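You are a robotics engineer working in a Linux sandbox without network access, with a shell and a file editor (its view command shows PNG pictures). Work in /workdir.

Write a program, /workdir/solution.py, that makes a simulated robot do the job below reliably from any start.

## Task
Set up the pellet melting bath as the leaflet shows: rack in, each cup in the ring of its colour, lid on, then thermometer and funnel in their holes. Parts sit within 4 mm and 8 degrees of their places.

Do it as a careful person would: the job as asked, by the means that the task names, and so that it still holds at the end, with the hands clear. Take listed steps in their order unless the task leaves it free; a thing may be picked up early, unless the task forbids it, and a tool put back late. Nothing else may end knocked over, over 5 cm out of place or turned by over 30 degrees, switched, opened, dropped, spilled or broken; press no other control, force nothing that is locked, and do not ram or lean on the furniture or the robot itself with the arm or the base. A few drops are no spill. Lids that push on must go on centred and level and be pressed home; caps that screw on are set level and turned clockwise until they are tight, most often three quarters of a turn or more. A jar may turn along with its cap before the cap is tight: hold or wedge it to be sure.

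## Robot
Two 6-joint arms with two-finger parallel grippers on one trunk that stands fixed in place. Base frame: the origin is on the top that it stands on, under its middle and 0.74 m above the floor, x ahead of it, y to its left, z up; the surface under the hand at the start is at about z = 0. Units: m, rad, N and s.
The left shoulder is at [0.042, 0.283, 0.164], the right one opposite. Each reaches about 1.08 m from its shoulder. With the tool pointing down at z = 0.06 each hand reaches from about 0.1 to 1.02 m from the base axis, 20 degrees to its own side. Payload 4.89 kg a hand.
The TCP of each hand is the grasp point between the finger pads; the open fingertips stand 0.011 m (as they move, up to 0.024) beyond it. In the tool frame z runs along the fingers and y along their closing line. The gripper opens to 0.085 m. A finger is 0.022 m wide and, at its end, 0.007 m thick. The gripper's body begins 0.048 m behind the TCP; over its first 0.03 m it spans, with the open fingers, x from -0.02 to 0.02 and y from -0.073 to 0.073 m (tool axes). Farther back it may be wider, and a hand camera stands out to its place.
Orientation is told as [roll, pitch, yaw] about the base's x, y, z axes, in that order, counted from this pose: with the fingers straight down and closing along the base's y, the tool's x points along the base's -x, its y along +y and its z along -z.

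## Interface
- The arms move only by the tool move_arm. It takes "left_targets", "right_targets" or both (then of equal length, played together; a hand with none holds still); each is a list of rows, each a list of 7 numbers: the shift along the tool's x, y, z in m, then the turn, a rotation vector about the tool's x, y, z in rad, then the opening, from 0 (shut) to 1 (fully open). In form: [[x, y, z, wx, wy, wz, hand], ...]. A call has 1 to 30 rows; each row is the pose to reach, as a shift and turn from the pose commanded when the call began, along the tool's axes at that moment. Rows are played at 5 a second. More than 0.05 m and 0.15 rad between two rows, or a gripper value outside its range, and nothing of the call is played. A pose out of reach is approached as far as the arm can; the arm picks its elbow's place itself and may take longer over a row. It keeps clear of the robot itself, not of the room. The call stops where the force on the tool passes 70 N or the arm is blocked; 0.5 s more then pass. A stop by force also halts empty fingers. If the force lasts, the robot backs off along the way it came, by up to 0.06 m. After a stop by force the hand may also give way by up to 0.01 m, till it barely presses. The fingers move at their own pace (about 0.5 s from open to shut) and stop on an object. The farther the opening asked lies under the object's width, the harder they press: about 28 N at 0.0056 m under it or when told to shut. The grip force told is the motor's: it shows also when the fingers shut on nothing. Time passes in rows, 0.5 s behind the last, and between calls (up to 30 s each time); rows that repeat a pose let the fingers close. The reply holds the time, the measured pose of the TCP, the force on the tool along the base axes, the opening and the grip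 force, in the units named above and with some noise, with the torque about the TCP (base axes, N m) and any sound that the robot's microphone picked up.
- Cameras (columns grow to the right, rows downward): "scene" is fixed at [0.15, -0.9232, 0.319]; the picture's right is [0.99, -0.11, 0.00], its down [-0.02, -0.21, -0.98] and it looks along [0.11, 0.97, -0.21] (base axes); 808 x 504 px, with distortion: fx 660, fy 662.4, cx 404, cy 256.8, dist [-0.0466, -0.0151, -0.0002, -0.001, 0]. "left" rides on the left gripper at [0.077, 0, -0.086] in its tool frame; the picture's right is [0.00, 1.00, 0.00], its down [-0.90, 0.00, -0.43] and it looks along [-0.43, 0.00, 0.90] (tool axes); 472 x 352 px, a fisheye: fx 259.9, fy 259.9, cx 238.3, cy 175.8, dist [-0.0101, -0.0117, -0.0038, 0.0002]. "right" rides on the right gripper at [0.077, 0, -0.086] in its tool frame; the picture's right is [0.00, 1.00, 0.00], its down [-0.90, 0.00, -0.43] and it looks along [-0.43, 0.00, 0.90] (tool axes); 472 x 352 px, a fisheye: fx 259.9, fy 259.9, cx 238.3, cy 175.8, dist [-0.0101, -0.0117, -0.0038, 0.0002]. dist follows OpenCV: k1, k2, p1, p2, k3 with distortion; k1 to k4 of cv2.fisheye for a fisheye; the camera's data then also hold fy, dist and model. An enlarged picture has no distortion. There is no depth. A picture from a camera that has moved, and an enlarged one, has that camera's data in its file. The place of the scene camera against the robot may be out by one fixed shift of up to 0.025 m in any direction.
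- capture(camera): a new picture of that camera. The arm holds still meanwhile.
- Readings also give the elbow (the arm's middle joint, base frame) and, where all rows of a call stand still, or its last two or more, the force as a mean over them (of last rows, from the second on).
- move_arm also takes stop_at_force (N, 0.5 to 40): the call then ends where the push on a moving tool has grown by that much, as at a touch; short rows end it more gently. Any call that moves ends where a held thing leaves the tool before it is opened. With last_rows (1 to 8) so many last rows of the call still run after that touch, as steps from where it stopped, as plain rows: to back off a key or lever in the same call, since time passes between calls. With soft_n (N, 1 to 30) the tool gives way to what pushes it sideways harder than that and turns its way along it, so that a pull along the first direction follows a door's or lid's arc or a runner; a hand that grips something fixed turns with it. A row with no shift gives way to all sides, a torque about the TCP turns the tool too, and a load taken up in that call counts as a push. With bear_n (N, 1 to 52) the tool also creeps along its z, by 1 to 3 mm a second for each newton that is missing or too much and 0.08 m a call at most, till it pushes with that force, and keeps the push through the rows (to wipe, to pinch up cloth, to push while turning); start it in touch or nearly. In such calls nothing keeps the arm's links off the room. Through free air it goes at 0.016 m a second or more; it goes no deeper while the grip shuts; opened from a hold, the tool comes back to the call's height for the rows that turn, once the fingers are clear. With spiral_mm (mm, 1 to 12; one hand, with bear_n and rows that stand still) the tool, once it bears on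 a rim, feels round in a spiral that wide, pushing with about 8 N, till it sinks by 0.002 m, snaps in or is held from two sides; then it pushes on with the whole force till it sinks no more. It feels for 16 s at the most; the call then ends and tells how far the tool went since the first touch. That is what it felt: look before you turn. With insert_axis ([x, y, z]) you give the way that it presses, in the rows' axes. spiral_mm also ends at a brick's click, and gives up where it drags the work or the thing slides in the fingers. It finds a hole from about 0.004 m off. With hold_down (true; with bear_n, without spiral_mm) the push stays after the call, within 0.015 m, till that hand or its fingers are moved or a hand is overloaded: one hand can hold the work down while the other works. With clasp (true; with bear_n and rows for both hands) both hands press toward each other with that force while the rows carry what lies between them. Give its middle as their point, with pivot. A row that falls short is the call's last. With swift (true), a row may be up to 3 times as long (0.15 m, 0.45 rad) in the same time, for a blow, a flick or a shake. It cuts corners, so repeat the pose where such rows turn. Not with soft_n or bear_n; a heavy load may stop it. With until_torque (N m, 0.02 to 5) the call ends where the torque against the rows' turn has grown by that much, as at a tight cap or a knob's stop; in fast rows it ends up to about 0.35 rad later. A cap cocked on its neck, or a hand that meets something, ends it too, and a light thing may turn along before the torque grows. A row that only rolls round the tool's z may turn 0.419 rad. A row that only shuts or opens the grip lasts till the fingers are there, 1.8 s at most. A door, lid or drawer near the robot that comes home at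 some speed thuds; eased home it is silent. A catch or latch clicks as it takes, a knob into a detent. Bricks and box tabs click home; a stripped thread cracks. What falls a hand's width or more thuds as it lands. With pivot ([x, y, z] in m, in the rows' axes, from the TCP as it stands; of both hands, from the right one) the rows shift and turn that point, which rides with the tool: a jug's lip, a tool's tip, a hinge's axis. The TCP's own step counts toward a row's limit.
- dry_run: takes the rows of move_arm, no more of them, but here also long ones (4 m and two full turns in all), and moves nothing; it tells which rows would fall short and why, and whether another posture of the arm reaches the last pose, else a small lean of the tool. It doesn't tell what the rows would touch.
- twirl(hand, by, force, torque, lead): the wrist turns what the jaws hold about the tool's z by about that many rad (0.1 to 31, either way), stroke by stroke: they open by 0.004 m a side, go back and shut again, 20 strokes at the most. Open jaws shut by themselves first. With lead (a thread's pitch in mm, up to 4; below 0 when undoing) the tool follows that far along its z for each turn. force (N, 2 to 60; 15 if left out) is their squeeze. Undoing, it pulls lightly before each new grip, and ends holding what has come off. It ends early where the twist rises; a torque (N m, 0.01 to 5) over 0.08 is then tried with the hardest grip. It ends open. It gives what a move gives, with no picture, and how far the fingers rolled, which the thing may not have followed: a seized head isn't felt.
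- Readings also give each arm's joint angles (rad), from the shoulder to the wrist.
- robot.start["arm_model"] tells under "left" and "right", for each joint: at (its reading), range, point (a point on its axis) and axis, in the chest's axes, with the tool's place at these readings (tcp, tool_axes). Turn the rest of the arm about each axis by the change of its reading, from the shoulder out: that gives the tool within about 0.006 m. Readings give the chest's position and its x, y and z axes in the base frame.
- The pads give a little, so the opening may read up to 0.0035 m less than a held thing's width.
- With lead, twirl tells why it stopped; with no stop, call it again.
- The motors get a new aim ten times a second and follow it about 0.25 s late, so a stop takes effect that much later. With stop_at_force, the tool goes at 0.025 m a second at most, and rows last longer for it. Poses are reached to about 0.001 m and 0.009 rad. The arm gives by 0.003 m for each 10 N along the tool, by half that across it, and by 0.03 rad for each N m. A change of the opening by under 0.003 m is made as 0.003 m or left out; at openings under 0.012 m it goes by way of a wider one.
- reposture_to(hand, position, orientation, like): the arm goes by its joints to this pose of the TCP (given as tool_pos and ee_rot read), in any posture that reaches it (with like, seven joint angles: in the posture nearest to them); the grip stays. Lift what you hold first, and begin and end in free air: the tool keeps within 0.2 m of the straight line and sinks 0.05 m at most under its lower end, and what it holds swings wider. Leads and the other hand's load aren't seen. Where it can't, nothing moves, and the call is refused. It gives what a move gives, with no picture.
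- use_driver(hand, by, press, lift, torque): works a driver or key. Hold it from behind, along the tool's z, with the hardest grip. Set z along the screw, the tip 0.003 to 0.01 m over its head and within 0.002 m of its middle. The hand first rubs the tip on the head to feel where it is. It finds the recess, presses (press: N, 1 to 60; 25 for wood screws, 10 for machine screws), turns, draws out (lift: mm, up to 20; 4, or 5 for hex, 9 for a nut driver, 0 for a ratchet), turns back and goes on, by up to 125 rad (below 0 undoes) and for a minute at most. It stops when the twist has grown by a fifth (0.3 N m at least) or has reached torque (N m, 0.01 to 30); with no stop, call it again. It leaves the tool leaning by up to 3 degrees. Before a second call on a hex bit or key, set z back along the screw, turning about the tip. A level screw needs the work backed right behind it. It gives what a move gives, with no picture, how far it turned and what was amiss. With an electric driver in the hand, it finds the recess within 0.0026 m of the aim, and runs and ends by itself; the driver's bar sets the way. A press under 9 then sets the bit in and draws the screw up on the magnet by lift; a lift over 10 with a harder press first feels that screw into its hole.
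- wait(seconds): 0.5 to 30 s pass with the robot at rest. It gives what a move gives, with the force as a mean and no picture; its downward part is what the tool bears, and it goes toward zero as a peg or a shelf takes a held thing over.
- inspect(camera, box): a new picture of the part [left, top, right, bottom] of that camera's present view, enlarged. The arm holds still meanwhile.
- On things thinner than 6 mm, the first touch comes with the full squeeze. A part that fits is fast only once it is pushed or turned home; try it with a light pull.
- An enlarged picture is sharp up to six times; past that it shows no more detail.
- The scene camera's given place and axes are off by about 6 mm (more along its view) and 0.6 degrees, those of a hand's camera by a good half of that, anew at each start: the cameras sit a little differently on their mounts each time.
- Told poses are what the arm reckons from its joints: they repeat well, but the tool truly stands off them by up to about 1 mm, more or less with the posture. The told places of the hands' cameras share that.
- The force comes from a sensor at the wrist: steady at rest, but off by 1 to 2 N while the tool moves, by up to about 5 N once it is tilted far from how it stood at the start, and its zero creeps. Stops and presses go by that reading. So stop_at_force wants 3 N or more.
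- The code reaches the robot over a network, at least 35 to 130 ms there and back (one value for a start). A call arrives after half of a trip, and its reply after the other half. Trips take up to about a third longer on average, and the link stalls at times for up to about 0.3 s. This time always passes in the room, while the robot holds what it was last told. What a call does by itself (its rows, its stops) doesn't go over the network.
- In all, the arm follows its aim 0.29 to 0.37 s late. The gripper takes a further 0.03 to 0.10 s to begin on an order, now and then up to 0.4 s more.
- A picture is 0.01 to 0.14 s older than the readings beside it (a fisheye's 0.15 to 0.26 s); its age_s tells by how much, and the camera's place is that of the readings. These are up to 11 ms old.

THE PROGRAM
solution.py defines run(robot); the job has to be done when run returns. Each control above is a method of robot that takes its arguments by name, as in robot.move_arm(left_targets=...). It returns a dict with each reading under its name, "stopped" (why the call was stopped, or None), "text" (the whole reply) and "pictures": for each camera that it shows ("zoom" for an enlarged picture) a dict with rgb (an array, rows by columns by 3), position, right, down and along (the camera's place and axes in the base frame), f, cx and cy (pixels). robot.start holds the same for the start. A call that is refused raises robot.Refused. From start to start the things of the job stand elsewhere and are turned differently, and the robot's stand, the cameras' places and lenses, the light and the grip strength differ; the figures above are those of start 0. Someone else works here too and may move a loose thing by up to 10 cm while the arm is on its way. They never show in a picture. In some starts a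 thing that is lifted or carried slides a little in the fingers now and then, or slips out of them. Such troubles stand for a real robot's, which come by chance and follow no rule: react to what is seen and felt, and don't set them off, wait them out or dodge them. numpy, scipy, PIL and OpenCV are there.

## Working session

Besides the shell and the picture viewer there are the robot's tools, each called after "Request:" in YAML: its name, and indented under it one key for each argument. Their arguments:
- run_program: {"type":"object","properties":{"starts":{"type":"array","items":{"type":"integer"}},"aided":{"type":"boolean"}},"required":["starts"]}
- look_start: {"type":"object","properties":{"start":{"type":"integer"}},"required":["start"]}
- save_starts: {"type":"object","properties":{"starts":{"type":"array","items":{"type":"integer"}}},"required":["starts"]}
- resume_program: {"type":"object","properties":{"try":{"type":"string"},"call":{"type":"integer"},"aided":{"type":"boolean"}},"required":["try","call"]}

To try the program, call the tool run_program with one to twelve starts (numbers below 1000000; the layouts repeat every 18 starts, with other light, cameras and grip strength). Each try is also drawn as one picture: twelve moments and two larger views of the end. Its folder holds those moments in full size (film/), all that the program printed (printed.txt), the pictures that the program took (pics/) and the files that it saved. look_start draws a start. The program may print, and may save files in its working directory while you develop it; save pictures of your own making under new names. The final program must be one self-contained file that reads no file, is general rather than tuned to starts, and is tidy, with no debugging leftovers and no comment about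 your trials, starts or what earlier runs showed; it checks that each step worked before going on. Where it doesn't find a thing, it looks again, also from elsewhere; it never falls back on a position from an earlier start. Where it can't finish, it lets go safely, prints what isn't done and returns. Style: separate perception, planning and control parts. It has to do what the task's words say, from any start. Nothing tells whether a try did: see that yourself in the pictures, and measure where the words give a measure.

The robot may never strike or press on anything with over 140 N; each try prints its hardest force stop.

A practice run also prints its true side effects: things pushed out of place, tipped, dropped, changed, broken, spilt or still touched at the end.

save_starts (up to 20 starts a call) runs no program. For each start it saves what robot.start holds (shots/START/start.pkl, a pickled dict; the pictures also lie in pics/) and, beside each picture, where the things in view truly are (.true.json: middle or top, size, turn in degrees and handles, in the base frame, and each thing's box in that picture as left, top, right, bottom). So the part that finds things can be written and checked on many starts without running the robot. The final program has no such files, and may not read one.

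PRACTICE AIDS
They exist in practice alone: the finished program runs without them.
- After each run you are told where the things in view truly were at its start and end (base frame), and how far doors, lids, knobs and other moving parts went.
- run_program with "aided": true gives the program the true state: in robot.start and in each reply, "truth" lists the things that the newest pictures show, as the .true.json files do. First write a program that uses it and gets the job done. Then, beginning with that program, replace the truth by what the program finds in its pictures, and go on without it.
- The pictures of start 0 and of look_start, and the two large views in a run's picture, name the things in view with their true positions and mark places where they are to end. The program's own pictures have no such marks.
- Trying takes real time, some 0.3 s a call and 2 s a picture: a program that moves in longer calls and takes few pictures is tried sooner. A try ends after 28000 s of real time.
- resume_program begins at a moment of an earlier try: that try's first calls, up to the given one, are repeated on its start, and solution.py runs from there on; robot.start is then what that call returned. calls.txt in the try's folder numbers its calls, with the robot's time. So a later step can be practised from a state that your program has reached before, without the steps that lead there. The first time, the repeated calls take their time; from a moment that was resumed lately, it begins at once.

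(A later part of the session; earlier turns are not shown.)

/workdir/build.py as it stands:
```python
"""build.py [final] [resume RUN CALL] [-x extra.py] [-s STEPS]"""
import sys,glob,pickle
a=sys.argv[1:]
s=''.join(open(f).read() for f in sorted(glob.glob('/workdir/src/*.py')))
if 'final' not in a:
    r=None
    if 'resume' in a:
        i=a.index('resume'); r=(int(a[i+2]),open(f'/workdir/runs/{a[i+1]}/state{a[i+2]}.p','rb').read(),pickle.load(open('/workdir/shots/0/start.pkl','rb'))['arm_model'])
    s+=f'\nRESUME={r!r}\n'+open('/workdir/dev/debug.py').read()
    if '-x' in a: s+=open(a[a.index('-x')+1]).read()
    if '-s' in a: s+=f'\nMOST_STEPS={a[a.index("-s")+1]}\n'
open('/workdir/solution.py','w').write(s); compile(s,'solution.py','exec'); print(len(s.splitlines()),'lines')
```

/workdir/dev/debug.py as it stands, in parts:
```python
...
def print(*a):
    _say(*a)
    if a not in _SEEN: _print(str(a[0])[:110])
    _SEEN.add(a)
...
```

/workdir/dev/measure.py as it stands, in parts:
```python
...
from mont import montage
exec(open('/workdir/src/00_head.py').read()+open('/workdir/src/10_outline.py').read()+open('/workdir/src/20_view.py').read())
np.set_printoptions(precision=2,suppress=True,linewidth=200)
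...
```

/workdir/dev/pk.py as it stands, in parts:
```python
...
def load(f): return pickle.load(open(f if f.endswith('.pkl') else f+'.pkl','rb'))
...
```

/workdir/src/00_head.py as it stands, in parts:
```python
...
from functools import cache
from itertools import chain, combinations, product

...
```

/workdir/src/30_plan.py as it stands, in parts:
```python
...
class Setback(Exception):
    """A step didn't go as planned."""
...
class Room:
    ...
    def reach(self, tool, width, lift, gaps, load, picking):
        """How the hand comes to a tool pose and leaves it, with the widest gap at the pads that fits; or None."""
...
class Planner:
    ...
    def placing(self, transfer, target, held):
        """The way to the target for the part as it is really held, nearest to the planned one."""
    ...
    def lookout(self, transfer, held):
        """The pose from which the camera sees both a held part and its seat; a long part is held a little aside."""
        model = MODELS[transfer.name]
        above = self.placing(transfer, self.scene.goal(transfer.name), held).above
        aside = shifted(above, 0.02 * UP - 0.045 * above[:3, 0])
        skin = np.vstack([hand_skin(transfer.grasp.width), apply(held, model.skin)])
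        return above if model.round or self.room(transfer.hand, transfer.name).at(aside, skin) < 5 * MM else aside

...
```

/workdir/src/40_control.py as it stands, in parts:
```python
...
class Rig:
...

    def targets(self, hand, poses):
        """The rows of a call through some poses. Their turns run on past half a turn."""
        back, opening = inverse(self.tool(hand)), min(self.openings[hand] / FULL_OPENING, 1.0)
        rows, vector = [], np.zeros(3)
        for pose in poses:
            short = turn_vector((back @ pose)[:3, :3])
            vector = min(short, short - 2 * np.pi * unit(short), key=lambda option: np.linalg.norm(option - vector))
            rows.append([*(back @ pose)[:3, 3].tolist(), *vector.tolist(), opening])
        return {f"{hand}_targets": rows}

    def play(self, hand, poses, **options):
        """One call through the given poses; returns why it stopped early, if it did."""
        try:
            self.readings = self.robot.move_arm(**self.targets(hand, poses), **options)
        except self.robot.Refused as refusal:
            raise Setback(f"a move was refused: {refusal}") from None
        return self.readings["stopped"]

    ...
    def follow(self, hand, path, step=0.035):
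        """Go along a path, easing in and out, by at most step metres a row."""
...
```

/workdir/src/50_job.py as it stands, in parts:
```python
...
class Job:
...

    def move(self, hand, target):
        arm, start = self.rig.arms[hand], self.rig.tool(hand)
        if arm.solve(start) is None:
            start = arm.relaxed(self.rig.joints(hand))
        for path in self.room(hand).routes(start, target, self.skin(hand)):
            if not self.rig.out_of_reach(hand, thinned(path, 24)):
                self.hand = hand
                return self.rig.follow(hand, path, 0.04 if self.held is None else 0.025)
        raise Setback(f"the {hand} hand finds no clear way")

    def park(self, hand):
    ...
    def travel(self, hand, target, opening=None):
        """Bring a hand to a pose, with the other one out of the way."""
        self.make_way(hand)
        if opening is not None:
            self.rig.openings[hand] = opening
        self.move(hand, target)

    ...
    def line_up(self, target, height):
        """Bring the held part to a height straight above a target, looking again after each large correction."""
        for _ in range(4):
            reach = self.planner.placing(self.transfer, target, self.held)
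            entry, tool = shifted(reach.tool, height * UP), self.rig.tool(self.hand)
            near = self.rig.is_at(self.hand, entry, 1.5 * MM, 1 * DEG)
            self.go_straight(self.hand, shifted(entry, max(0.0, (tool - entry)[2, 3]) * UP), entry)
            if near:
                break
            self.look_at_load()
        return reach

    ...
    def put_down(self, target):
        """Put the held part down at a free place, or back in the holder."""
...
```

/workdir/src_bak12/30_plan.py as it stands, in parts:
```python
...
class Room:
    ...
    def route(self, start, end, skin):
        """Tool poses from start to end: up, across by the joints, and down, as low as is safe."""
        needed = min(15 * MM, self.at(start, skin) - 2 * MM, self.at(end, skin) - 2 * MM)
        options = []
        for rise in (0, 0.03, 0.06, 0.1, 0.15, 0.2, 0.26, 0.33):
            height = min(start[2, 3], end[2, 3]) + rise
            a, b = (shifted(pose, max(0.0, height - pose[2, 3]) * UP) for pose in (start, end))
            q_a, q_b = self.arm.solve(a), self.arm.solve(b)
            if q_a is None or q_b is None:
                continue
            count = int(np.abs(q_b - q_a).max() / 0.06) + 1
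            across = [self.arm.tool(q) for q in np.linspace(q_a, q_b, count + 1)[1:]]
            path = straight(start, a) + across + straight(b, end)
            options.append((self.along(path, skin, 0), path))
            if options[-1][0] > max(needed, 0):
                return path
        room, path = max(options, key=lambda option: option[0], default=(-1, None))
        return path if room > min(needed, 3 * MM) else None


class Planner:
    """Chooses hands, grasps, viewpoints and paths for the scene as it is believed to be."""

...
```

View /workdir/runs/027_start131/film.png

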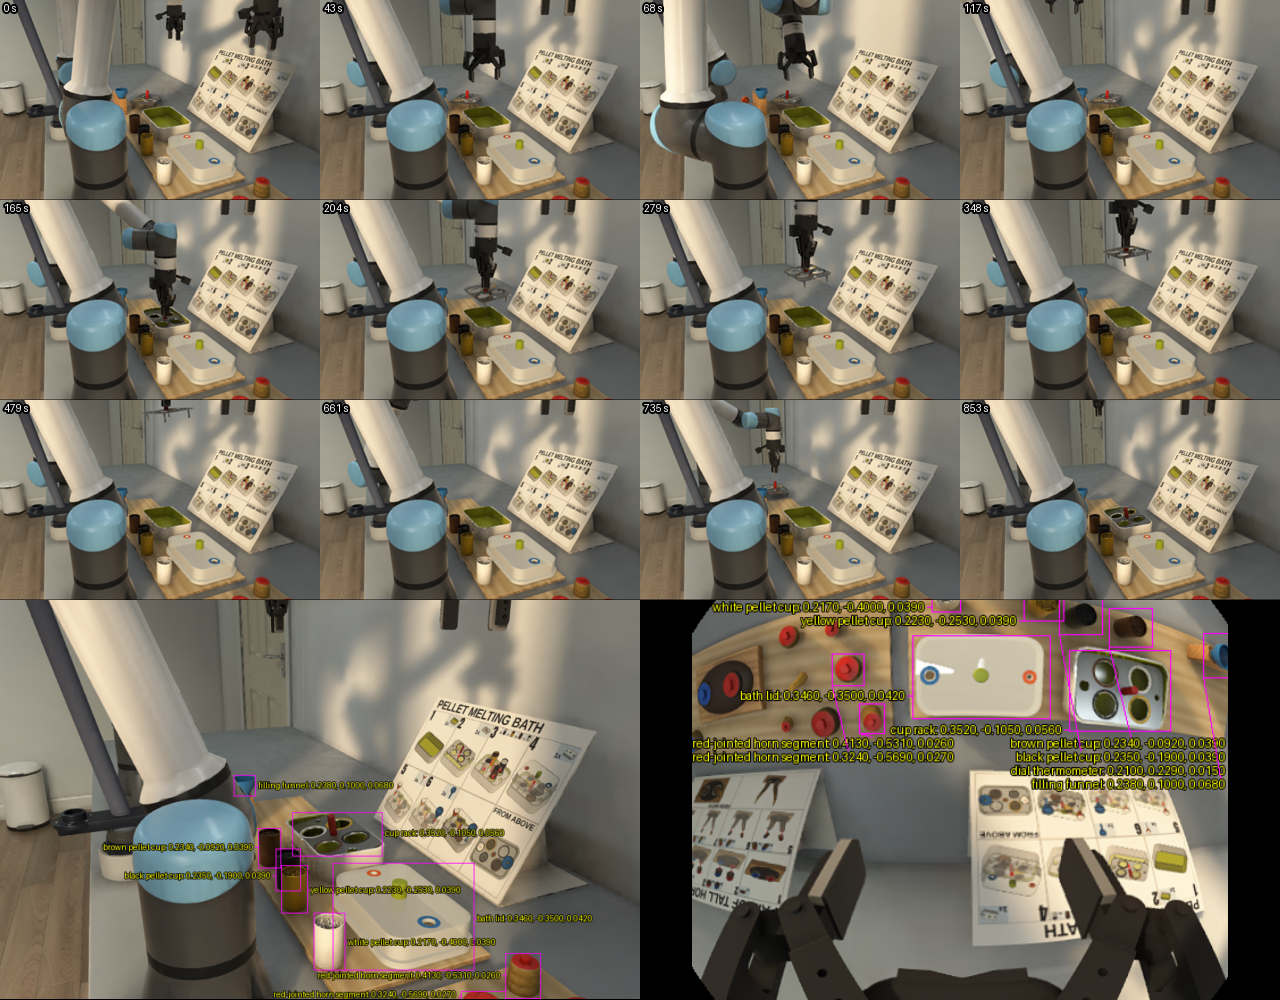

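```bash
cd /workdir && grep -v "dry" runs/027_start131/log.txt | cut -c1-500 | awk 'NR>10' | uniq -f1 -c | head -70; grep -E "^(9[0-9]|10[0-9]) " runs/027_start131/moves.txt | cut -c1-200
```

```text
      1 [103|4|79] PROBE 1.5 0 18:[ 0.5 0.1 17.8][-0.6 -0.5 -0.9] 16:[-0.3 0.4 16.4][-0.6 -0.4 -1.3] 14:[-0.3 0.2 14.2][-0.9 -0.4 0.1] 12:[-1. -0. 12.3][-3.6 1.2 1.5] 10:[-0.5 -0.2 10.6][-7.7 0.  2.5] 8:[-0.3 -0.3 7.8][-7.  1.  1.5] 6:[ 0.6 -0.5 6.3][-4.8 -1.  1.4] 4:[ 0.7 -0.6 5.8][-5.7 0.  5.9] 2:[ 0.8 -0.5 5.8][-5.4 -2.1 12.9]
      1 [104|4|82] Setback: the left arm didn't get through: it fell short
     54 [129|11|103] Setback: the left hand finds no clear way
      1 [1183|323|1073]  held rack 0.77 change [-1.7 -0.1 -0.2] [ 0.   8.5 -0.3] err=[-0.5  0.1 -0.3] tilt 8.4/8 dyaw 0.4
      1 [1185|323|1078]  held rack 0.76 change [-0.1 -0.1  0. ] [ 0. -0. -0.] err=[-0.8  0.3 -1. ] tilt 0.2/0 dyaw -0.2
      1 [1187|323|1084]  lower: -0.7 mm left [-0.4, 0.0, 0.7] True
      1 [1191|323|1089]  track rack True 0.80 err=[-0.5  0.3 -0.5] tilt 0.1/0 dyaw 0.5
      1 [1213|326|1115] PLAN rack left final w=14 lean=0 open=36 cost=0.32 (0.00,0.12)
      1 [1218|327|1120]  track rack True 0.79 err=[-0.   0.  -0.8] tilt 0.1/0 dyaw 0.4
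      1 [1221|327|1124]  track rack False 0.08 err=[ 47.  -73.   -0.8] tilt 0.1/0 dyaw -0.6
      1 [1221|327|1124] Setback: the rack isn't where it should be
      1 [1242|331|1148]  search rack [0.79] err=[-1.8 -0.3 -1.5] tilt 0.2/0 dyaw 0.5
      1 [1242|331|1148]  found rack [332.2 452.4  -0.4] err=[-1.8 -0.6 -0.4] tilt 0.0/0 dyaw 0.5
      1 [1242|332|1149] PLAN rack left final w=14 lean=0 open=36 cost=0.37 (0.01,0.12)
      1 [1247|332|1154]  track rack True 0.78 err=[-0.3 -0.4 -0.6] tilt 0.0/0 dyaw 0.5
      1 [1250|332|1157]  track rack True 0.77 err=[-0.4 -0.6 -0.9] tilt 0.0/0 dyaw 0.4
      1 [1255|332|1166]  held rack 0.72 change [ 0.1 -0.5  0. ] [-0.1  0.2 -0.1] err=[ 0.  -0.4 -0.8] tilt 0.2/0 dyaw 0.5
      1 [1259|333|1178]  held rack 0.69 change [-0.   0.1  0.1] [-0.1 -0.1  0.1] err=[-0.4 -0.3 -0.9] tilt 0.0/0 dyaw 0.1
      1 [1259|333|1178]  track bath True 0.93 err=[-0.1 -0.6 -1.1] tilt 0.1/0 dyaw 0.4
      1 [1261|333|1182]  held rack 0.74 change [ 0.1 -0.1 -0.3] [ 0.1 -0.1  0. ] err=[-0.3 -0.6 -0.6] tilt 0.1/0 dyaw 0.1
      1 [1273|333|1206] PROBE 0 0 18:[ 0.1 0.3 18. ][-0.1 0.1 -1.3] 16:[-0.1 -0.3 16.2][-0.5 -0.2 -1.5] 14:[-0.1 -0.1 14.3][-0.1 -0.2 -1.6] 12:[-0.1 -0.2 11.7][ 0.6 0.1 -1.5] 10:[-0.3 -0.2 10.5][ 0.4 -0.4 -1.3] 8:[ 0.1 -0.2 8.1][ 0.3 0.2 -0.8] 6:[0.2 0.3 5.6][-0.1 0.4 -1.6] 4:[0.4 0.3 4. ][-0.4 -0.1 -1.1] 2:[-0.2 -0.7 1.5][-0.1 -0.6 -1. ] 0:[0.5 0.1 0.2][ 0.1 -0.4 0.1]
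      1 [1275|334|1210]  held rack 0.73 change [0.  0.1 0.1] [ 0.1 -0.5  0.4] err=[ 0.2 -0.6 -1.1] tilt 0.4/0 dyaw -0.0
      1 [1285|334|1234] PROBE 1.5 0 18:[-0.1 0.4 18.6][ 0. 0. -2.] 16:[-0.3 -0.5 16. ][ 0.  0.1 -1.1] 14:[-0.1 0.2 13.7][-1.1 -0.4 -0.8] 12:[-0.3 0.4 13.1][-4.5 1.7 1. ] 10:[-0.8 0. 10.1][-5.  0.5 1.2] 8:[-1.1 -0.3 7.7][-7. -0.6 1.6] 6:[0.3 0. 6.3][-5.2 -0.8 0.8] 4:[0.4 0.1 6.2][-6.7 1.1 7.3] 2:[ 0.5 -0.1 6. ][-6.3 2. 15.9]
      1 [1286|334|1237] Setback: the left arm didn't get through: it fell short
      1 [1293|334|1258] Not in place: rack, yellow cup, black cup, white cup, brown cup, lid, thermometer, funnel
      1 [1293|334|1258] END 852.9
90 left rows=3 g=6.0 {} -> [0.3452, -0.1048, 0.0829] [-0.005, -0.002, -3.138] w=0.0139 gf=32.6 F=[-0.4, -0.9, -1.3] None 
91 left rows=3 g=6.0 {} -> [0.3458, -0.1048, 0.0813] [0.002, -0.006, -3.14] w=0.0139 gf=32.8 F=[-0.6, -0.4, -0.6] None 
92 left rows=8 g=6.0 {} -> [0.3459, -0.1044, 0.1305] [0.002, -0.009, 3.14] w=0.0139 gf=32.5 F=[-0.6, 0.1, -1.8] None 
94 left rows=7 g=6.0 {} -> [0.3476, -0.1053, 0.1032] [0.002, -0.009, 3.14] w=0.0139 gf=31.7 F=[-0.6, -0.4, -1.0] None 
95 left rows=3 g=6.0 {} -> [0.3478, -0.1045, 0.0989] [0.002, -0.009, 3.14] w=0.0139 gf=32.3 F=[-0.6, -0.5, -0.9] None 
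96 left rows=3 g=6.0 {} -> [0.347, -0.1042, 0.0975] [0.002, -0.009, 3.14] w=0.0139 gf=32.3 F=[-0.6, -0.4, -1.3] None 
97 left rows=3 g=6.0 {} -> [0.347, -0.1044, 0.0953] [0.003, -0.003, -3.138] w=0.0139 gf=32.4 F=[-0.9, -0.4, 0.1] None 
98 left rows=3 g=6.0 {} -> [0.3463, -0.1046, 0.0934] [0.002, -0.005, -3.138] w=0.0139 gf=32.7 F=[-3.6, 1.2, 1.5] None 
99 left rows=3 g=6.0 {} -> [0.3468, -0.1048, 0.0917] [-0.002, -0.018, 3.136] w=0.0139 gf=32.7 F=[-7.7, 0.0, 2.5] None 
100 left rows=3 g=6.0 {} -> [0.347, -0.1049, 0.0889] [-0.002, 0.0, -3.14] w=0.0139 gf=32.5 F=[-7.0, 1.0, 1.5] None 
101 left rows=3 g=6.0 {} -> [0.3479, -0.1051, 0.0874] [0.003, -0.007, -3.141] w=0.0139 gf=32.4 F=[-4.8, -1.0, 1.4] None 
102 left rows=3 g=6.0 {} -> [0.348, -0.1052, 0.0869] [0.003, -0.007, -3.141] w=0.0139 gf=32.6 F=[-5.7, 0.0, 5.9] None 
103 left rows=3 g=6.0 {} -> [0.3481, -0.1051, 0.0869] [0.005, -0.007, 3.141] w=0.0139 gf=32.1 F=[-5.4, -2.1, 12.9] None 
104 left rows=8 g=6.0 {} -> [0.3472, -0.1031, 0.1238] [-0.003, -0.011, 3.14] w=0.0139 gf=31.6 F=[0.5, -0.3, -2.4] None 
105 left rows=11 g=6.0 {'stop_at_force': 20} -> [0.347, -0.1031, 0.1765] [-0.003, -0.011, 3.14] w=0.0139 gf=32.0 F=[-0.3, 0.2, -1.9] None 
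```

```bash
cd /workdir && cat src/14_robot.py; python - <<'E'
import pickle
s=pickle.load(open('/workdir/shots/0/start.pkl','rb'))
for h in ('left','right'):
    m=s['arm_model'][h]
    print(h,{k:v for k,v in m.items() if k!='joints'})
    for j in m.get('joints',[]): print(j)
E
```

```text
FULL_OPENING = 0.085
CAMERA_IN_TOOL = pose_of((0.077, 0, -0.086), np.array([[0, 1, 0], [-0.902, 0, -0.432], [-0.432, 0, 0.902]]).T)


def fingertip_depth(opening):
    """How far the fingertips stand beyond the TCP."""
    return np.sqrt(0.0575 ** 2 - (opening / 2 - 0.0057) ** 2) - 0.033


def lofted(near, far, step):
    """Points on a body between two rectangles, each given as (x0, x1, y0, y1, z) in millimetres."""
    near, far = np.array(near, float), np.array(far, float)
    sizes = near[1] - near[0], max(near[3] - near[2], far[3] - far[2]), abs(far[4] - near[4])
    shares = np.stack(np.meshgrid(*[np.linspace(0, 1, 2 + int(size / step)) for size in sizes]), -1).reshape(-1, 3)
    a, b, c = shares[(np.abs(shares - 0.5) > 0.499).any(1)].T
    x0, x1, y0, y1, z = (near + c[:, None] * (far - near)).T
    return np.stack([x0 + a * (x1 - x0), y0 + b * (y1 - y0), z], 1) * MM


def finger_pieces(opening):
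    """The fingers, their links and the palm, as convex sets of points in the tool frame."""
    face, tip = opening / 2 / MM, fingertip_depth(opening) / MM
    finger = [
        lofted((-11, 11, face, face + 7.5, tip), (-11, 11, face, face + 13.5, tip - 7), 5),
        lofted((-11, 11, face, face + 13.5, tip - 7), (-11, 11, face, face + 14, tip - 38), 7),
        lofted((-14, 14, face + 1, face + 16, tip - 38), (-14.5, 14.5, face, face + 32, tip - 48), 10),
        lofted((-14.5, 14.5, face, face + 32, tip - 48), (-17, 17, 30, 66 + face / 10, tip - 100), 14),
        lofted((-14, 14, face, face + 14, tip - 44), (-19.5, 19.5, 7, 20, -80), 15)]
    palm = lofted((-17, 17, -22, 22, -48), (-20, 20, -44, 44, -95), 18)
    return finger + [piece * (1, -1, 1) for piece in finger] + [palm]


HAND_BODY = np.vstack([
    skin_of([rod(39, -145, -95)]),
    lofted((-57, -33, -17, 17, -80), (-57, -33, -17, 17, -126), 15),
    lofted((62, 92, -16, 16, -81), (66, 99, -16, 16, -121), 12),
    lofted((38, 66, -8, 8, -100), (38, 66, -8, 8, -128), 15)])


@cache
def hand_skin(opening):
    return np.vstack([HAND_BODY, *finger_pieces(opening)])


def capsule(a, b, radius):
    """A solid round the line from a to b that reaches radius past both."""
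    length = np.linalg.norm(b - a)
    return Solid(pose_of((a + b) / 2, turn(swing(UP, unit(b - a)))),
                 np.array([radius, radius, length / 2 + radius]), radius, 0)


# The trunk between the arms: its foot, its bracket and the mast that leans back from it.
TRUNK = [rod(48, 0, 70), block((-10, 0, 85), (75, 30, 20)), capsule(at(10, 0, 100), at(-220, 0, 800), 30 * MM)]


class ArmModel:
    """Kinematics of one arm in its elbow-up posture. Joint vectors hold the six joints that move."""

    UPPER, FORE, OFFSET, WRIST, TOOL = 0.425, 0.392, 0.134, 0.100, 0.242

    def __init__(self, model, chest):
        self.base = np.add(model["point"][0], chest)
        self.side = np.sign(model["axis"][0][2])
        self.limits = np.delete(model["range"], 2, 0) + (0.06, -0.06)
        # Near a stretched elbow or a straight wrist the joints would race.
        self.limits[2, 0], self.limits[4] = 0.29, (0.36, np.pi - 0.36)

    def frames(self, q):
        """The normal of the arm's plane, elbow, forearm's end, wrist link's direction, tool pose."""
        out = heading(self.side * q[0])
        normal = np.array([-out[1], out[0], 0])
        upper, fore, link, ahead = (np.sin(a) * out + np.cos(a) * UP for a in (
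            q[1], q[1] + q[2], q[1] + q[2] - q[3] + np.pi / 2, q[1] + q[2] - q[3] + np.pi))
        elbow = self.base + self.UPPER * upper
        end = elbow + self.FORE * fore
        z = np.sin(q[4]) * ahead + np.cos(q[4]) * self.side * normal
        x = -link * np.cos(q[5]) - self.side * np.cross(z, link) * np.sin(q[5])
        tcp = end + self.side * self.OFFSET * normal + self.WRIST * link + self.TOOL * z
        return self.side * normal, elbow, end, link, pose_of(tcp, np.stack([x, np.cross(z, x), z], 1))

    def tool(self, q):
        return self.frames(q)[-1]

    def solve(self, pose):
        """The joints for a tool pose, or None where it is out of reach or near a singular posture."""
        x, z = pose[:3, 0], pose[:3, 2]
        wrist = pose[:3, 3] - self.TOOL * z - self.base
        distance = np.hypot(*wrist[:2])
        if distance < self.OFFSET + 0.035:
            return None
        bearing = np.arctan2(wrist[1], wrist[0]) - self.side * np.arcsin(self.OFFSET / distance)
        out = heading(bearing)
        normal = np.array([-out[1], out[0], 0])
        q5 = np.arccos(np.clip(self.side * z @ normal, -1, 1))
        link = unit(np.cross(z, normal))
        ahead, height = (wrist - self.WRIST * link) @ out, (wrist - self.WRIST * link)[2]
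        cosine = (ahead ** 2 + height ** 2 - self.UPPER ** 2 - self.FORE ** 2) / (2 * self.UPPER * self.FORE)
        if abs(cosine) > 1:
            return None
        q3 = np.arccos(cosine)
        q2 = np.arctan2(ahead, height) - np.arctan2(self.FORE * np.sin(q3), self.UPPER + self.FORE * cosine)
        q4 = q2 + q3 + wrap(np.pi / 2 - np.arctan2(link @ out, link[2]))
        q6 = np.arctan2(-self.side * x @ np.cross(z, link), -x @ link)
        q = np.array([self.side * bearing, q2, q3, q4, q5, q6])
        return q if np.all((q > self.limits[:, 0]) & (q < self.limits[:, 1])) else None

    def relaxed(self, q):
        """The tool pose of the nearest posture that is safely within the limits."""
        return self.tool(np.clip(q, self.limits[:, 0] + 0.03, self.limits[:, 1] - 0.03))

    @staticmethod
    def strain(q):
        """How awkward a posture is: turned far across to the other side, or with the wrist wound up."""
        return 0.6 * max(0.0, q[0] - 0.7) + 0.6 * abs(np.cos(q[4])) ** 2 + 0.03 * q[5] ** 2

    def links(self, q):
        """The links as (end, end, radius), from the shoulder's housing to the wrist."""
        side, elbow, end, link, tool = self.frames(q)
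        offset, z = self.OFFSET * side, tool[:3, 2]
        wrist = end + offset + self.WRIST * link
        return [(self.base, self.base + 0.15 * side, 0.062), (self.base + offset, elbow + offset, 0.052),
                (elbow + 0.15 * side, elbow, 0.062), (elbow, end, 0.042), (end - 0.02 * side, end + offset, 0.042),
                (end + offset - 0.02 * link, wrist, 0.042), (wrist - 0.02 * z, wrist + 0.07 * z, 0.042)]

    def housing(self, q):
        """A box round the housing at the foot of the upper arm."""
        side, elbow = self.frames(q)[:2]
        up = unit(elbow - self.base)
        return block((self.base + 0.14 * side) / MM, (64, 64, 78), axes=np.stack([np.cross(up, side), up, side], 1))

    def stand(self):
        x, y = self.base[:2] / MM
        return [rod(77, 0, 50, x, y), rod(63, 0, 230, x, y)]

    def solids(self, q, with_hand=True):
        hand = [block((20, 0, -110), (80, 42, 35)), block((0, 0, -35), (22, 75, 58))] if with_hand else []
        return self.stand() + [capsule(*link) for link in self.links(q)] + placed(hand, self.tool(q))

left {'at': [0.13265, -0.03578, 0.0, 1.66679, 1.63101, 1.5708, 0.13247], 'range': [[-2.96706, 2.96706], [-1.65806, 1.95477], [0.0, 0.0], [0.03491, 2.86234], [-1.15192, 4.76475], [-2.96706, 2.96706], [-3.05433, 3.05433]], 'point': [[0.06, 0.42, 0.0], [0.0418, 0.2832, 0.0], [0.0418, 0.2832, 0.0], [0.044, 0.4151, 0.4248], [0.4318, 0.3633, 0.4012], [0.4151, 0.2374, 0.4012], [0.5142, 0.2242, 0.3012]], 'axis': [[0.0, 0.0, -1.0], [0.1322, 0.9912, 0.0], [0.0, 0.0, 0.0], [0.1322, 0.9912, 0.0], [-0.1322, -0.9912, 0.0], [0.9912, -0.1322, 0.0], [0.0, 0.0001, 1.0]], 'slides': [False, False, False, False, False, False, False], 'tcp': [0.5142, 0.2242, 0.1592], 'tool_axes': [[-1.0, 0.0001, 0.0], [0.0001, 1.0, -0.0001], [0.0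, -0.0001, -1.0]]}
right {'at': [0.16354, -0.00628, 0.0, 1.579, 1.57307, 1.57062, 0.16354], 'range': [[-2.96706, 2.96706], [-1.65806, 1.95477], [0.0, 0.0], [0.03491, 2.86234], [-1.15192, 4.76475], [-2.96706, 2.96706], [-3.05433, 3.05433]], 'point': [[0.06, -0.42, 0.0], [0.0375, -0.2838, 0.0], [0.0375, -0.2838, 0.0], [0.0562, -0.4135, 0.425], [0.443, -0.3497, 0.4243], [0.4223, -0.2244, 0.4243], [0.521, -0.2081, 0.3243]], 'axis': [[0.0, 0.0, 1.0], [-0.1629, 0.9866, 0.0], [0.0, 0.0, 0.0], [-0.1629, 0.9866, 0.0], [0.1629, -0.9866, 0.0], [-0.9866, -0.1629, -0.0003], [0.0003, 0.0002, -1.0]], 'slides': [False, False, False, False, False, False, False], 'tcp': [0.521, -0.208, 0.1823], 'tool_axes': [[-1.0, -0.0001, -0.0003], [-0.0001, 1.0, 0.0002], [0.0003, 0.0002, -1.0]]}
```

```bash
cd /workdir && python - <<'E'
def sub(p,*pairs):
    s=open(p).read()
    for a,b in zip(pairs[::2],pairs[1::2]):
        assert s.count(a)==1,(s.count(a),a)
        s=s.replace(a,b)
    open(p,'w').write(s)
sub('/workdir/src/00_head.py','from itertools import chain, combinations, product','from itertools import chain, combinations, product, takewhile')
sub('/workdir/src/40_control.py',
'''    def targets(self, hand, poses):''','''    def rows(self, hand, poses):''',
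'''        return {f"{hand}_targets": rows}''','''        return rows''',
'''self.robot.move_arm(**self.targets(hand, poses), **options)''','''self.robot.move_arm(**{f"{hand}_targets": self.rows(hand, poses)}, **options)''',
'''        try:
            told = re.search(r"fall short: rows? ([\\d, ]+)", self.robot.dry_run(**self.targets(hand, poses))["text"])
''','''        # A rotation vector loses its axis near a full turn, so the path is asked about only up to there.
        rows = list(takewhile(lambda row: np.linalg.norm(row[3:6]) < 5.3, self.rows(hand, poses)))
        try:
            told = re.search(r"fall short: rows? ([\\d, ]+)", self.robot.dry_run(**{f"{hand}_targets": rows})["text"])
''')
sub('/workdir/src/50_job.py',
'''    def move(self, hand, target):
        arm, start''','''    def way(self, hand, target):
        """A clear path to a pose that the robot says it can follow."""
        arm, start''',
'''                self.hand = hand
                return self.rig.follow(hand, path, 0.04 if self.held is None else 0.025)
        raise Setback(f"the {hand} hand finds no clear way")
''','''                return path
        raise Setback(f"the {hand} hand finds no clear way")

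    def move(self, hand, target):
        path, self.hand = self.way(hand, target), hand
        self.rig.follow(hand, path, 0.04 if self.held is None else 0.025)
''',
'''                self.planner.placing(self.transfer, target, self.held)
            except Setback:
                continue
            return self.put_down(target)
''','''                reach = self.planner.placing(self.transfer, target, self.held)
                self.way(self.hand, reach.above)
            except Setback:
                continue
            self.aim = reach.tool
            return self.put_down(target)
''')
E
grep -n "targets(" src/*.py dev/debug.py
cat > dev/x_aside.py <<'E'

_seat=Job.seat; _N=[0]
def _seat2(self):
    _N[0]+=1
    if _N[0]>1: return _seat(self)
    self.travel(self.hand,self.planner.lookout(self.transfer,self.held))
    raise Setback('forced')
Job.seat=_seat2
E
python build.py resume 025_start131 58 -x dev/x_aside.py -s 4
```

```text
2338 lines
```

Request:
resume_program:
  try: "025_start131"
  call: 58
  aided: true

```text
start 131: the program ran to its end; ended at 222 s after 66 calls; force stops 0; side effects: none; picture: runs/028_start131/film.png
truly, at the start (base frame, m): cup rack middle [0.378, 0.182, 0.039], turned 49.0 degrees; white pellet cup middle [0.217, -0.4, 0.039], turned -85.0 degrees; brown pellet cup middle [0.234, -0.092, 0.039], turned -15.0 degrees; yellow pellet cup middle [0.223, -0.253, 0.039], turned 48.0 degrees; black pellet cup middle [0.235, -0.19, 0.039], turned -90.0 degrees; bath lid middle [0.346, -0.35, 0.042], turned -90.0 degrees; dial thermometer middle [0.208, 0.229, 0.015], turned -166.0 degrees; filling funnel middle [0.238, 0.1, 0.068], turned -90.0 degrees; bath leaflet middle [0.616, -0.154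, 0.133], turned -91.0 degrees; melting bath middle [0.346, -0.105, 0.033], turned -90.0 degrees
truly, at the end (base frame, m): cup rack middle [0.333, 0.533, 0.034], turned -92.0 degrees; white pellet cup middle [0.217, -0.4, 0.039], turned -85.0 degrees; brown pellet cup middle [0.234, -0.092, 0.039], turned -15.0 degrees; yellow pellet cup middle [0.223, -0.253, 0.039], turned 48.0 degrees; black pellet cup middle [0.235, -0.19, 0.039], turned -90.0 degrees; bath lid middle [0.346, -0.35, 0.042], turned -90.0 degrees; dial thermometer middle [0.208, 0.229, 0.015], turned -166.0 degrees; filling funnel middle [0.238, 0.1, 0.068], turned -90.0 degrees; red-jointed horn segment middle [0.413, -0.531, 0.026], turned -109.0 degrees; red-jointed horn segment middle [0.324, -0.569, 0.027], turned -62.0 degrees
Setback: forced
Setback: the rack isn't where it should be
Not in place: rack, yellow cup, black cup, white cup, brown cup, lid, thermometer, funnel
```

```bash
cd /workdir && cut -c1-200 runs/028_start131/log.txt; grep -E "^(7[5-9]|8[0-9]) " runs/028_start131/moves.txt | cut -c1-160
```

```text
[0|0|0] Sat Jan  2 09:46:22 2027
[60|2|5] PLAN rack left final w=14 lean=0 open=36 cost=0.52 (0.05,0.26)
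[65|2|12]  track rack True 0.84 err=[ 0.3 -0.8 -1.3] tilt 3.5/3 dyaw 0.6
[68|2|15]  track rack True 0.83 err=[-0.2 -0.9 -1.3] tilt 3.4/3 dyaw 0.6
[73|3|26]  held rack 0.78 change [ 0.2 -0.5 -0.3] [ 0.1 -0.1  0.1] err=[ 0.3 -0.1 -0.4] tilt 3.5/3 dyaw 0.5
[76|3|36] Setback: forced
[83|6|63]  held rack 0.75 change [-0.3 -0.  -0.1] [-0.2  0.   0.1] err=[-0.5 -0.5 -0.9] tilt 0.5/0 dyaw 0.7
[85|6|67]  held rack 0.76 change [ 0.2  0.  -0.2] [ 0.1  0.1 -0. ] err=[-0.6 -0.1 -0.5] tilt 0.0/0 dyaw 0.1
[87|6|72]  lower: -0.7 mm left [-0.6, -0.7, 0.9] True
[91|6|77]  track rack True 0.80 err=[ 0.3 -0.1 -0.4] tilt 0.1/0 dyaw 0.1
[113|9|104] PLAN rack left final w=14 lean=0 open=36 cost=0.36 (0.01,0.13)
[118|9|108]  track rack True 0.78 err=[ 0.1 -0.2 -0.6] tilt 0.1/0 dyaw 0.1
[121|10|113]  track rack False 0.10 err=[ 47.1 -73.2  -0.6] tilt 0.1/0 dyaw 2.1
[121|10|113] Setback: the rack isn't where it should be
[124|10|117] Not in place: rack, yellow cup, black cup, white cup, brown cup, lid, thermometer, funnel
[124|10|117] END 221.6
75 left rows=17 g=6.0 {} -> [0.3719, 0.0463, 0.1835] [-0.019, -0.026, -1.922] w=0.0139 gf=32.2 F=[0.4, -0.1, -1.6] None 
76 left rows=17 g=6.0 {} -> [0.3011, -0.1063, 0.1813] [0.002, -0.002, -3.136] w=0.0139 gf=32.1 F=[0.5, 0.1, -1.6] None 
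77 left rows=3 g=6.0 {'stop_at_force': 20} -> [0.3011, -0.1062, 0.191] [0.002, -0.002, -3.136] w=0.0139 gf=32.2 F=[-0.2, -0.5, -2.1] None 
80 left rows=25 g=6.0 {} -> [0.4373, 0.1047, 0.2002] [-0.005, -0.003, -1.051] w=0.0139 gf=32.9 F=[-0.2, -0.4, -1.9] None 
81 left rows=25 g=6.0 {} -> [0.4482, 0.3114, 0.1908] [0.0, 0.0, 1.053] w=0.0139 gf=32.5 F=[-0.4, -0.5, -1.2] None 
82 left rows=25 g=6.0 {} -> [0.3807, 0.4597, 0.1614] [0.007, -0.003, 3.138] w=0.0139 gf=31.5 F=[0.1, -0.6, -1.3] None 
84 left rows=10 g=6.0 {} -> [0.3804, 0.4609, 0.0816] [0.0, -0.002, -3.138] w=0.0139 gf=31.9 F=[0.4, -0.7, -0.9] None 
86 left rows=6 g=6.0 {} -> [0.3799, 0.4599, 0.0813] [0.0, -0.002, -3.138] w=0.0139 gf=32.4 F=[0.3, -0.5, -0.7] None 
87 left rows=12 g=6.0 {'stop_at_force': 6} -> [0.3802, 0.4599, 0.0657] [0.0, 0.0, -3.138] w=0.0139 gf=32.9 F=[-0.6, -0.7, 0.9] stopped in row 9 (left hand): the
88 left rows=2 g=24.0 {} -> [0.3802, 0.4599, 0.0656] [0.0, 0.0, -3.138] w=0.024 gf=0.0 F=[-0.6, -0.9, 0.1] None 
89 left rows=9 g=24.0 {} -> [0.3802, 0.4599, 0.1356] [0.0, 0.0, -3.138] w=0.024 gf=0.0 F=[0.1, -0.4, 0.0] None 
```

```bash
cd /workdir && python - <<'E'
import glob,re
for d in sorted(glob.glob('runs/02[125]_*')+glob.glob('runs/01[6-9]_*')+glob.glob('runs/020_*')):
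    try: L=open(d+'/log.txt').read().splitlines()
    except: continue
    cur=None; out=[]; final=False
    for i,l in enumerate(L):
        m=re.search(r'PLAN (\w+(?: cup)?) (\w+) (\w+)',l)
        if m: cur,hand,final=m.group(1),m.group(2),m.group(3)=='final'
        m=re.search(r'lower: (-?[\d.]+) mm left (\[.*?\])',l)
        if m and cur in('rack','lid') and final:
            h=float(m.group(1))
            if h>3:
                nx=next((x for x in L[i+1:i+4] if 'held' in x),'')
                c=re.search(r'change \[.*?\] (\[.*?\])',nx)
                out.append(f"{cur}:{h}{m.group(2)} rot{c.group(1) if c else ''}")
            elif out and not out[-1].startswith('ok'): out.append('ok '+hand)
    if out: print(d[5:],' | '.join(out))
E
```

```text
016_start2 rack:6.7[-0.1, -0.4, -1.5] rot[0.5 4.  0.3] | ok left
016_start4 rack:6.2[-0.1, -0.1, 0.4] rot[-0.1 -7.8 -0.6] | ok left
017_start1 rack:12.2[0.8, -0.7, -1.1] rot[ 0.4  0.1 -0. ] | rack:10.2[0.1, -0.4, -1.6] rot[ 0.  -2.6 -0.1] | ok left
017_start11 rack:9.7[-1.7, -0.1, -1.6] rot[ 0.2 -3.9 -0.4] | ok left
017_start14 rack:11.3[0.0, -0.7, -1.3] rot[ 0.2 -5.7  0. ] | ok left
017_start15 rack:6.9[0.1, 0.3, -1.2] rot[-0.5  0.4  0. ] | ok left
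017_start6 rack:7.0[-0.8, 0.2, -1.1] rot[ 0.3 -4.6 -0.6] | ok left
017_start9 rack:5.4[2.9, -1.1, -0.9] rot[-0.2 -5.8  0.5] | ok left
021_start108 rack:8.7[-2.4, -0.4, -1.8] rot[-0.4  4.8 -0.4] | ok left
022_start116 rack:10.2[0.0, -0.2, -1.7] rot[-0.7  0.2 -0.5] | rack:12.9[-0.2, -0.3, -1.4] rot[-0.2 -1.6 -0.1] | ok right
022_start119 rack:11.0[-0.5, 1.1, -0.4] rot[ 0.4 -0.2  0.1] | ok left
022_start123 rack:11.6[-1.6, 0.3, -1.9] rot[ 0.2 -1.8 -0. ] | ok left
025_start130 rack:6.6[-2.8, -0.2, -1.5] rot[ 0.2 -5.9 -0.9] | ok left
025_start131 rack:5.8[2.6, -2.8, 0.3] rot[ 0.2 -5.9 -0.1] | rack:6.7[2.0, -1.3, -2.6] rot[-0.3 -3.8  0.2] | ok left
025_start132 rack:11.3[-0.1, -0.3, -1.0] rot[ 0.3 -1.4  0.2] | rack:9.6[-0.7, -1.0, -1.5] rot[ 0.1 -1.   0.1] | ok left
025_start133 rack:13.8[-0.2, 0.0, -1.3] rot[-0.5  0.1 -0.2] | ok right
```

```bash
cd /workdir && python build.py final && awk 'length>120' solution.py | wc -l && python -m pyflakes solution.py 2>&1 | head; grep -nE "open\(|pickle|truth|debug|TODO|start [0-9]" solution.py; cp solution.py final_v1.py; head -20 runs/025_start131/calls.txt | cut -c1-200; ls runs/025_start131/pics | head
```

```text
2230 lines
0
python3.13: No module named pyflakes
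1 2.6 s move_arm
2 5.0 s move_arm
3 5.1 s dry_run
4 7.9 s move_arm
5 8.0 s dry_run
6 11.6 s move_arm
7 11.7 s capture
8 11.9 s inspect
9 12.1 s dry_run
10 15.3 s move_arm
11 15.4 s capture
12 15.5 s inspect
13 15.8 s dry_run
14 18.9 s move_arm
15 19.1 s dry_run
16 22.4 s move_arm
17 22.6 s capture
18 22.7 s inspect
19 22.9 s dry_run
20 26.1 s move_arm
000_left.json
000_left.png
000_right.json
000_right.png
000_scene.json
000_scene.png
009_right.json
009_right.png
010_zoom.json
010_zoom.png
```

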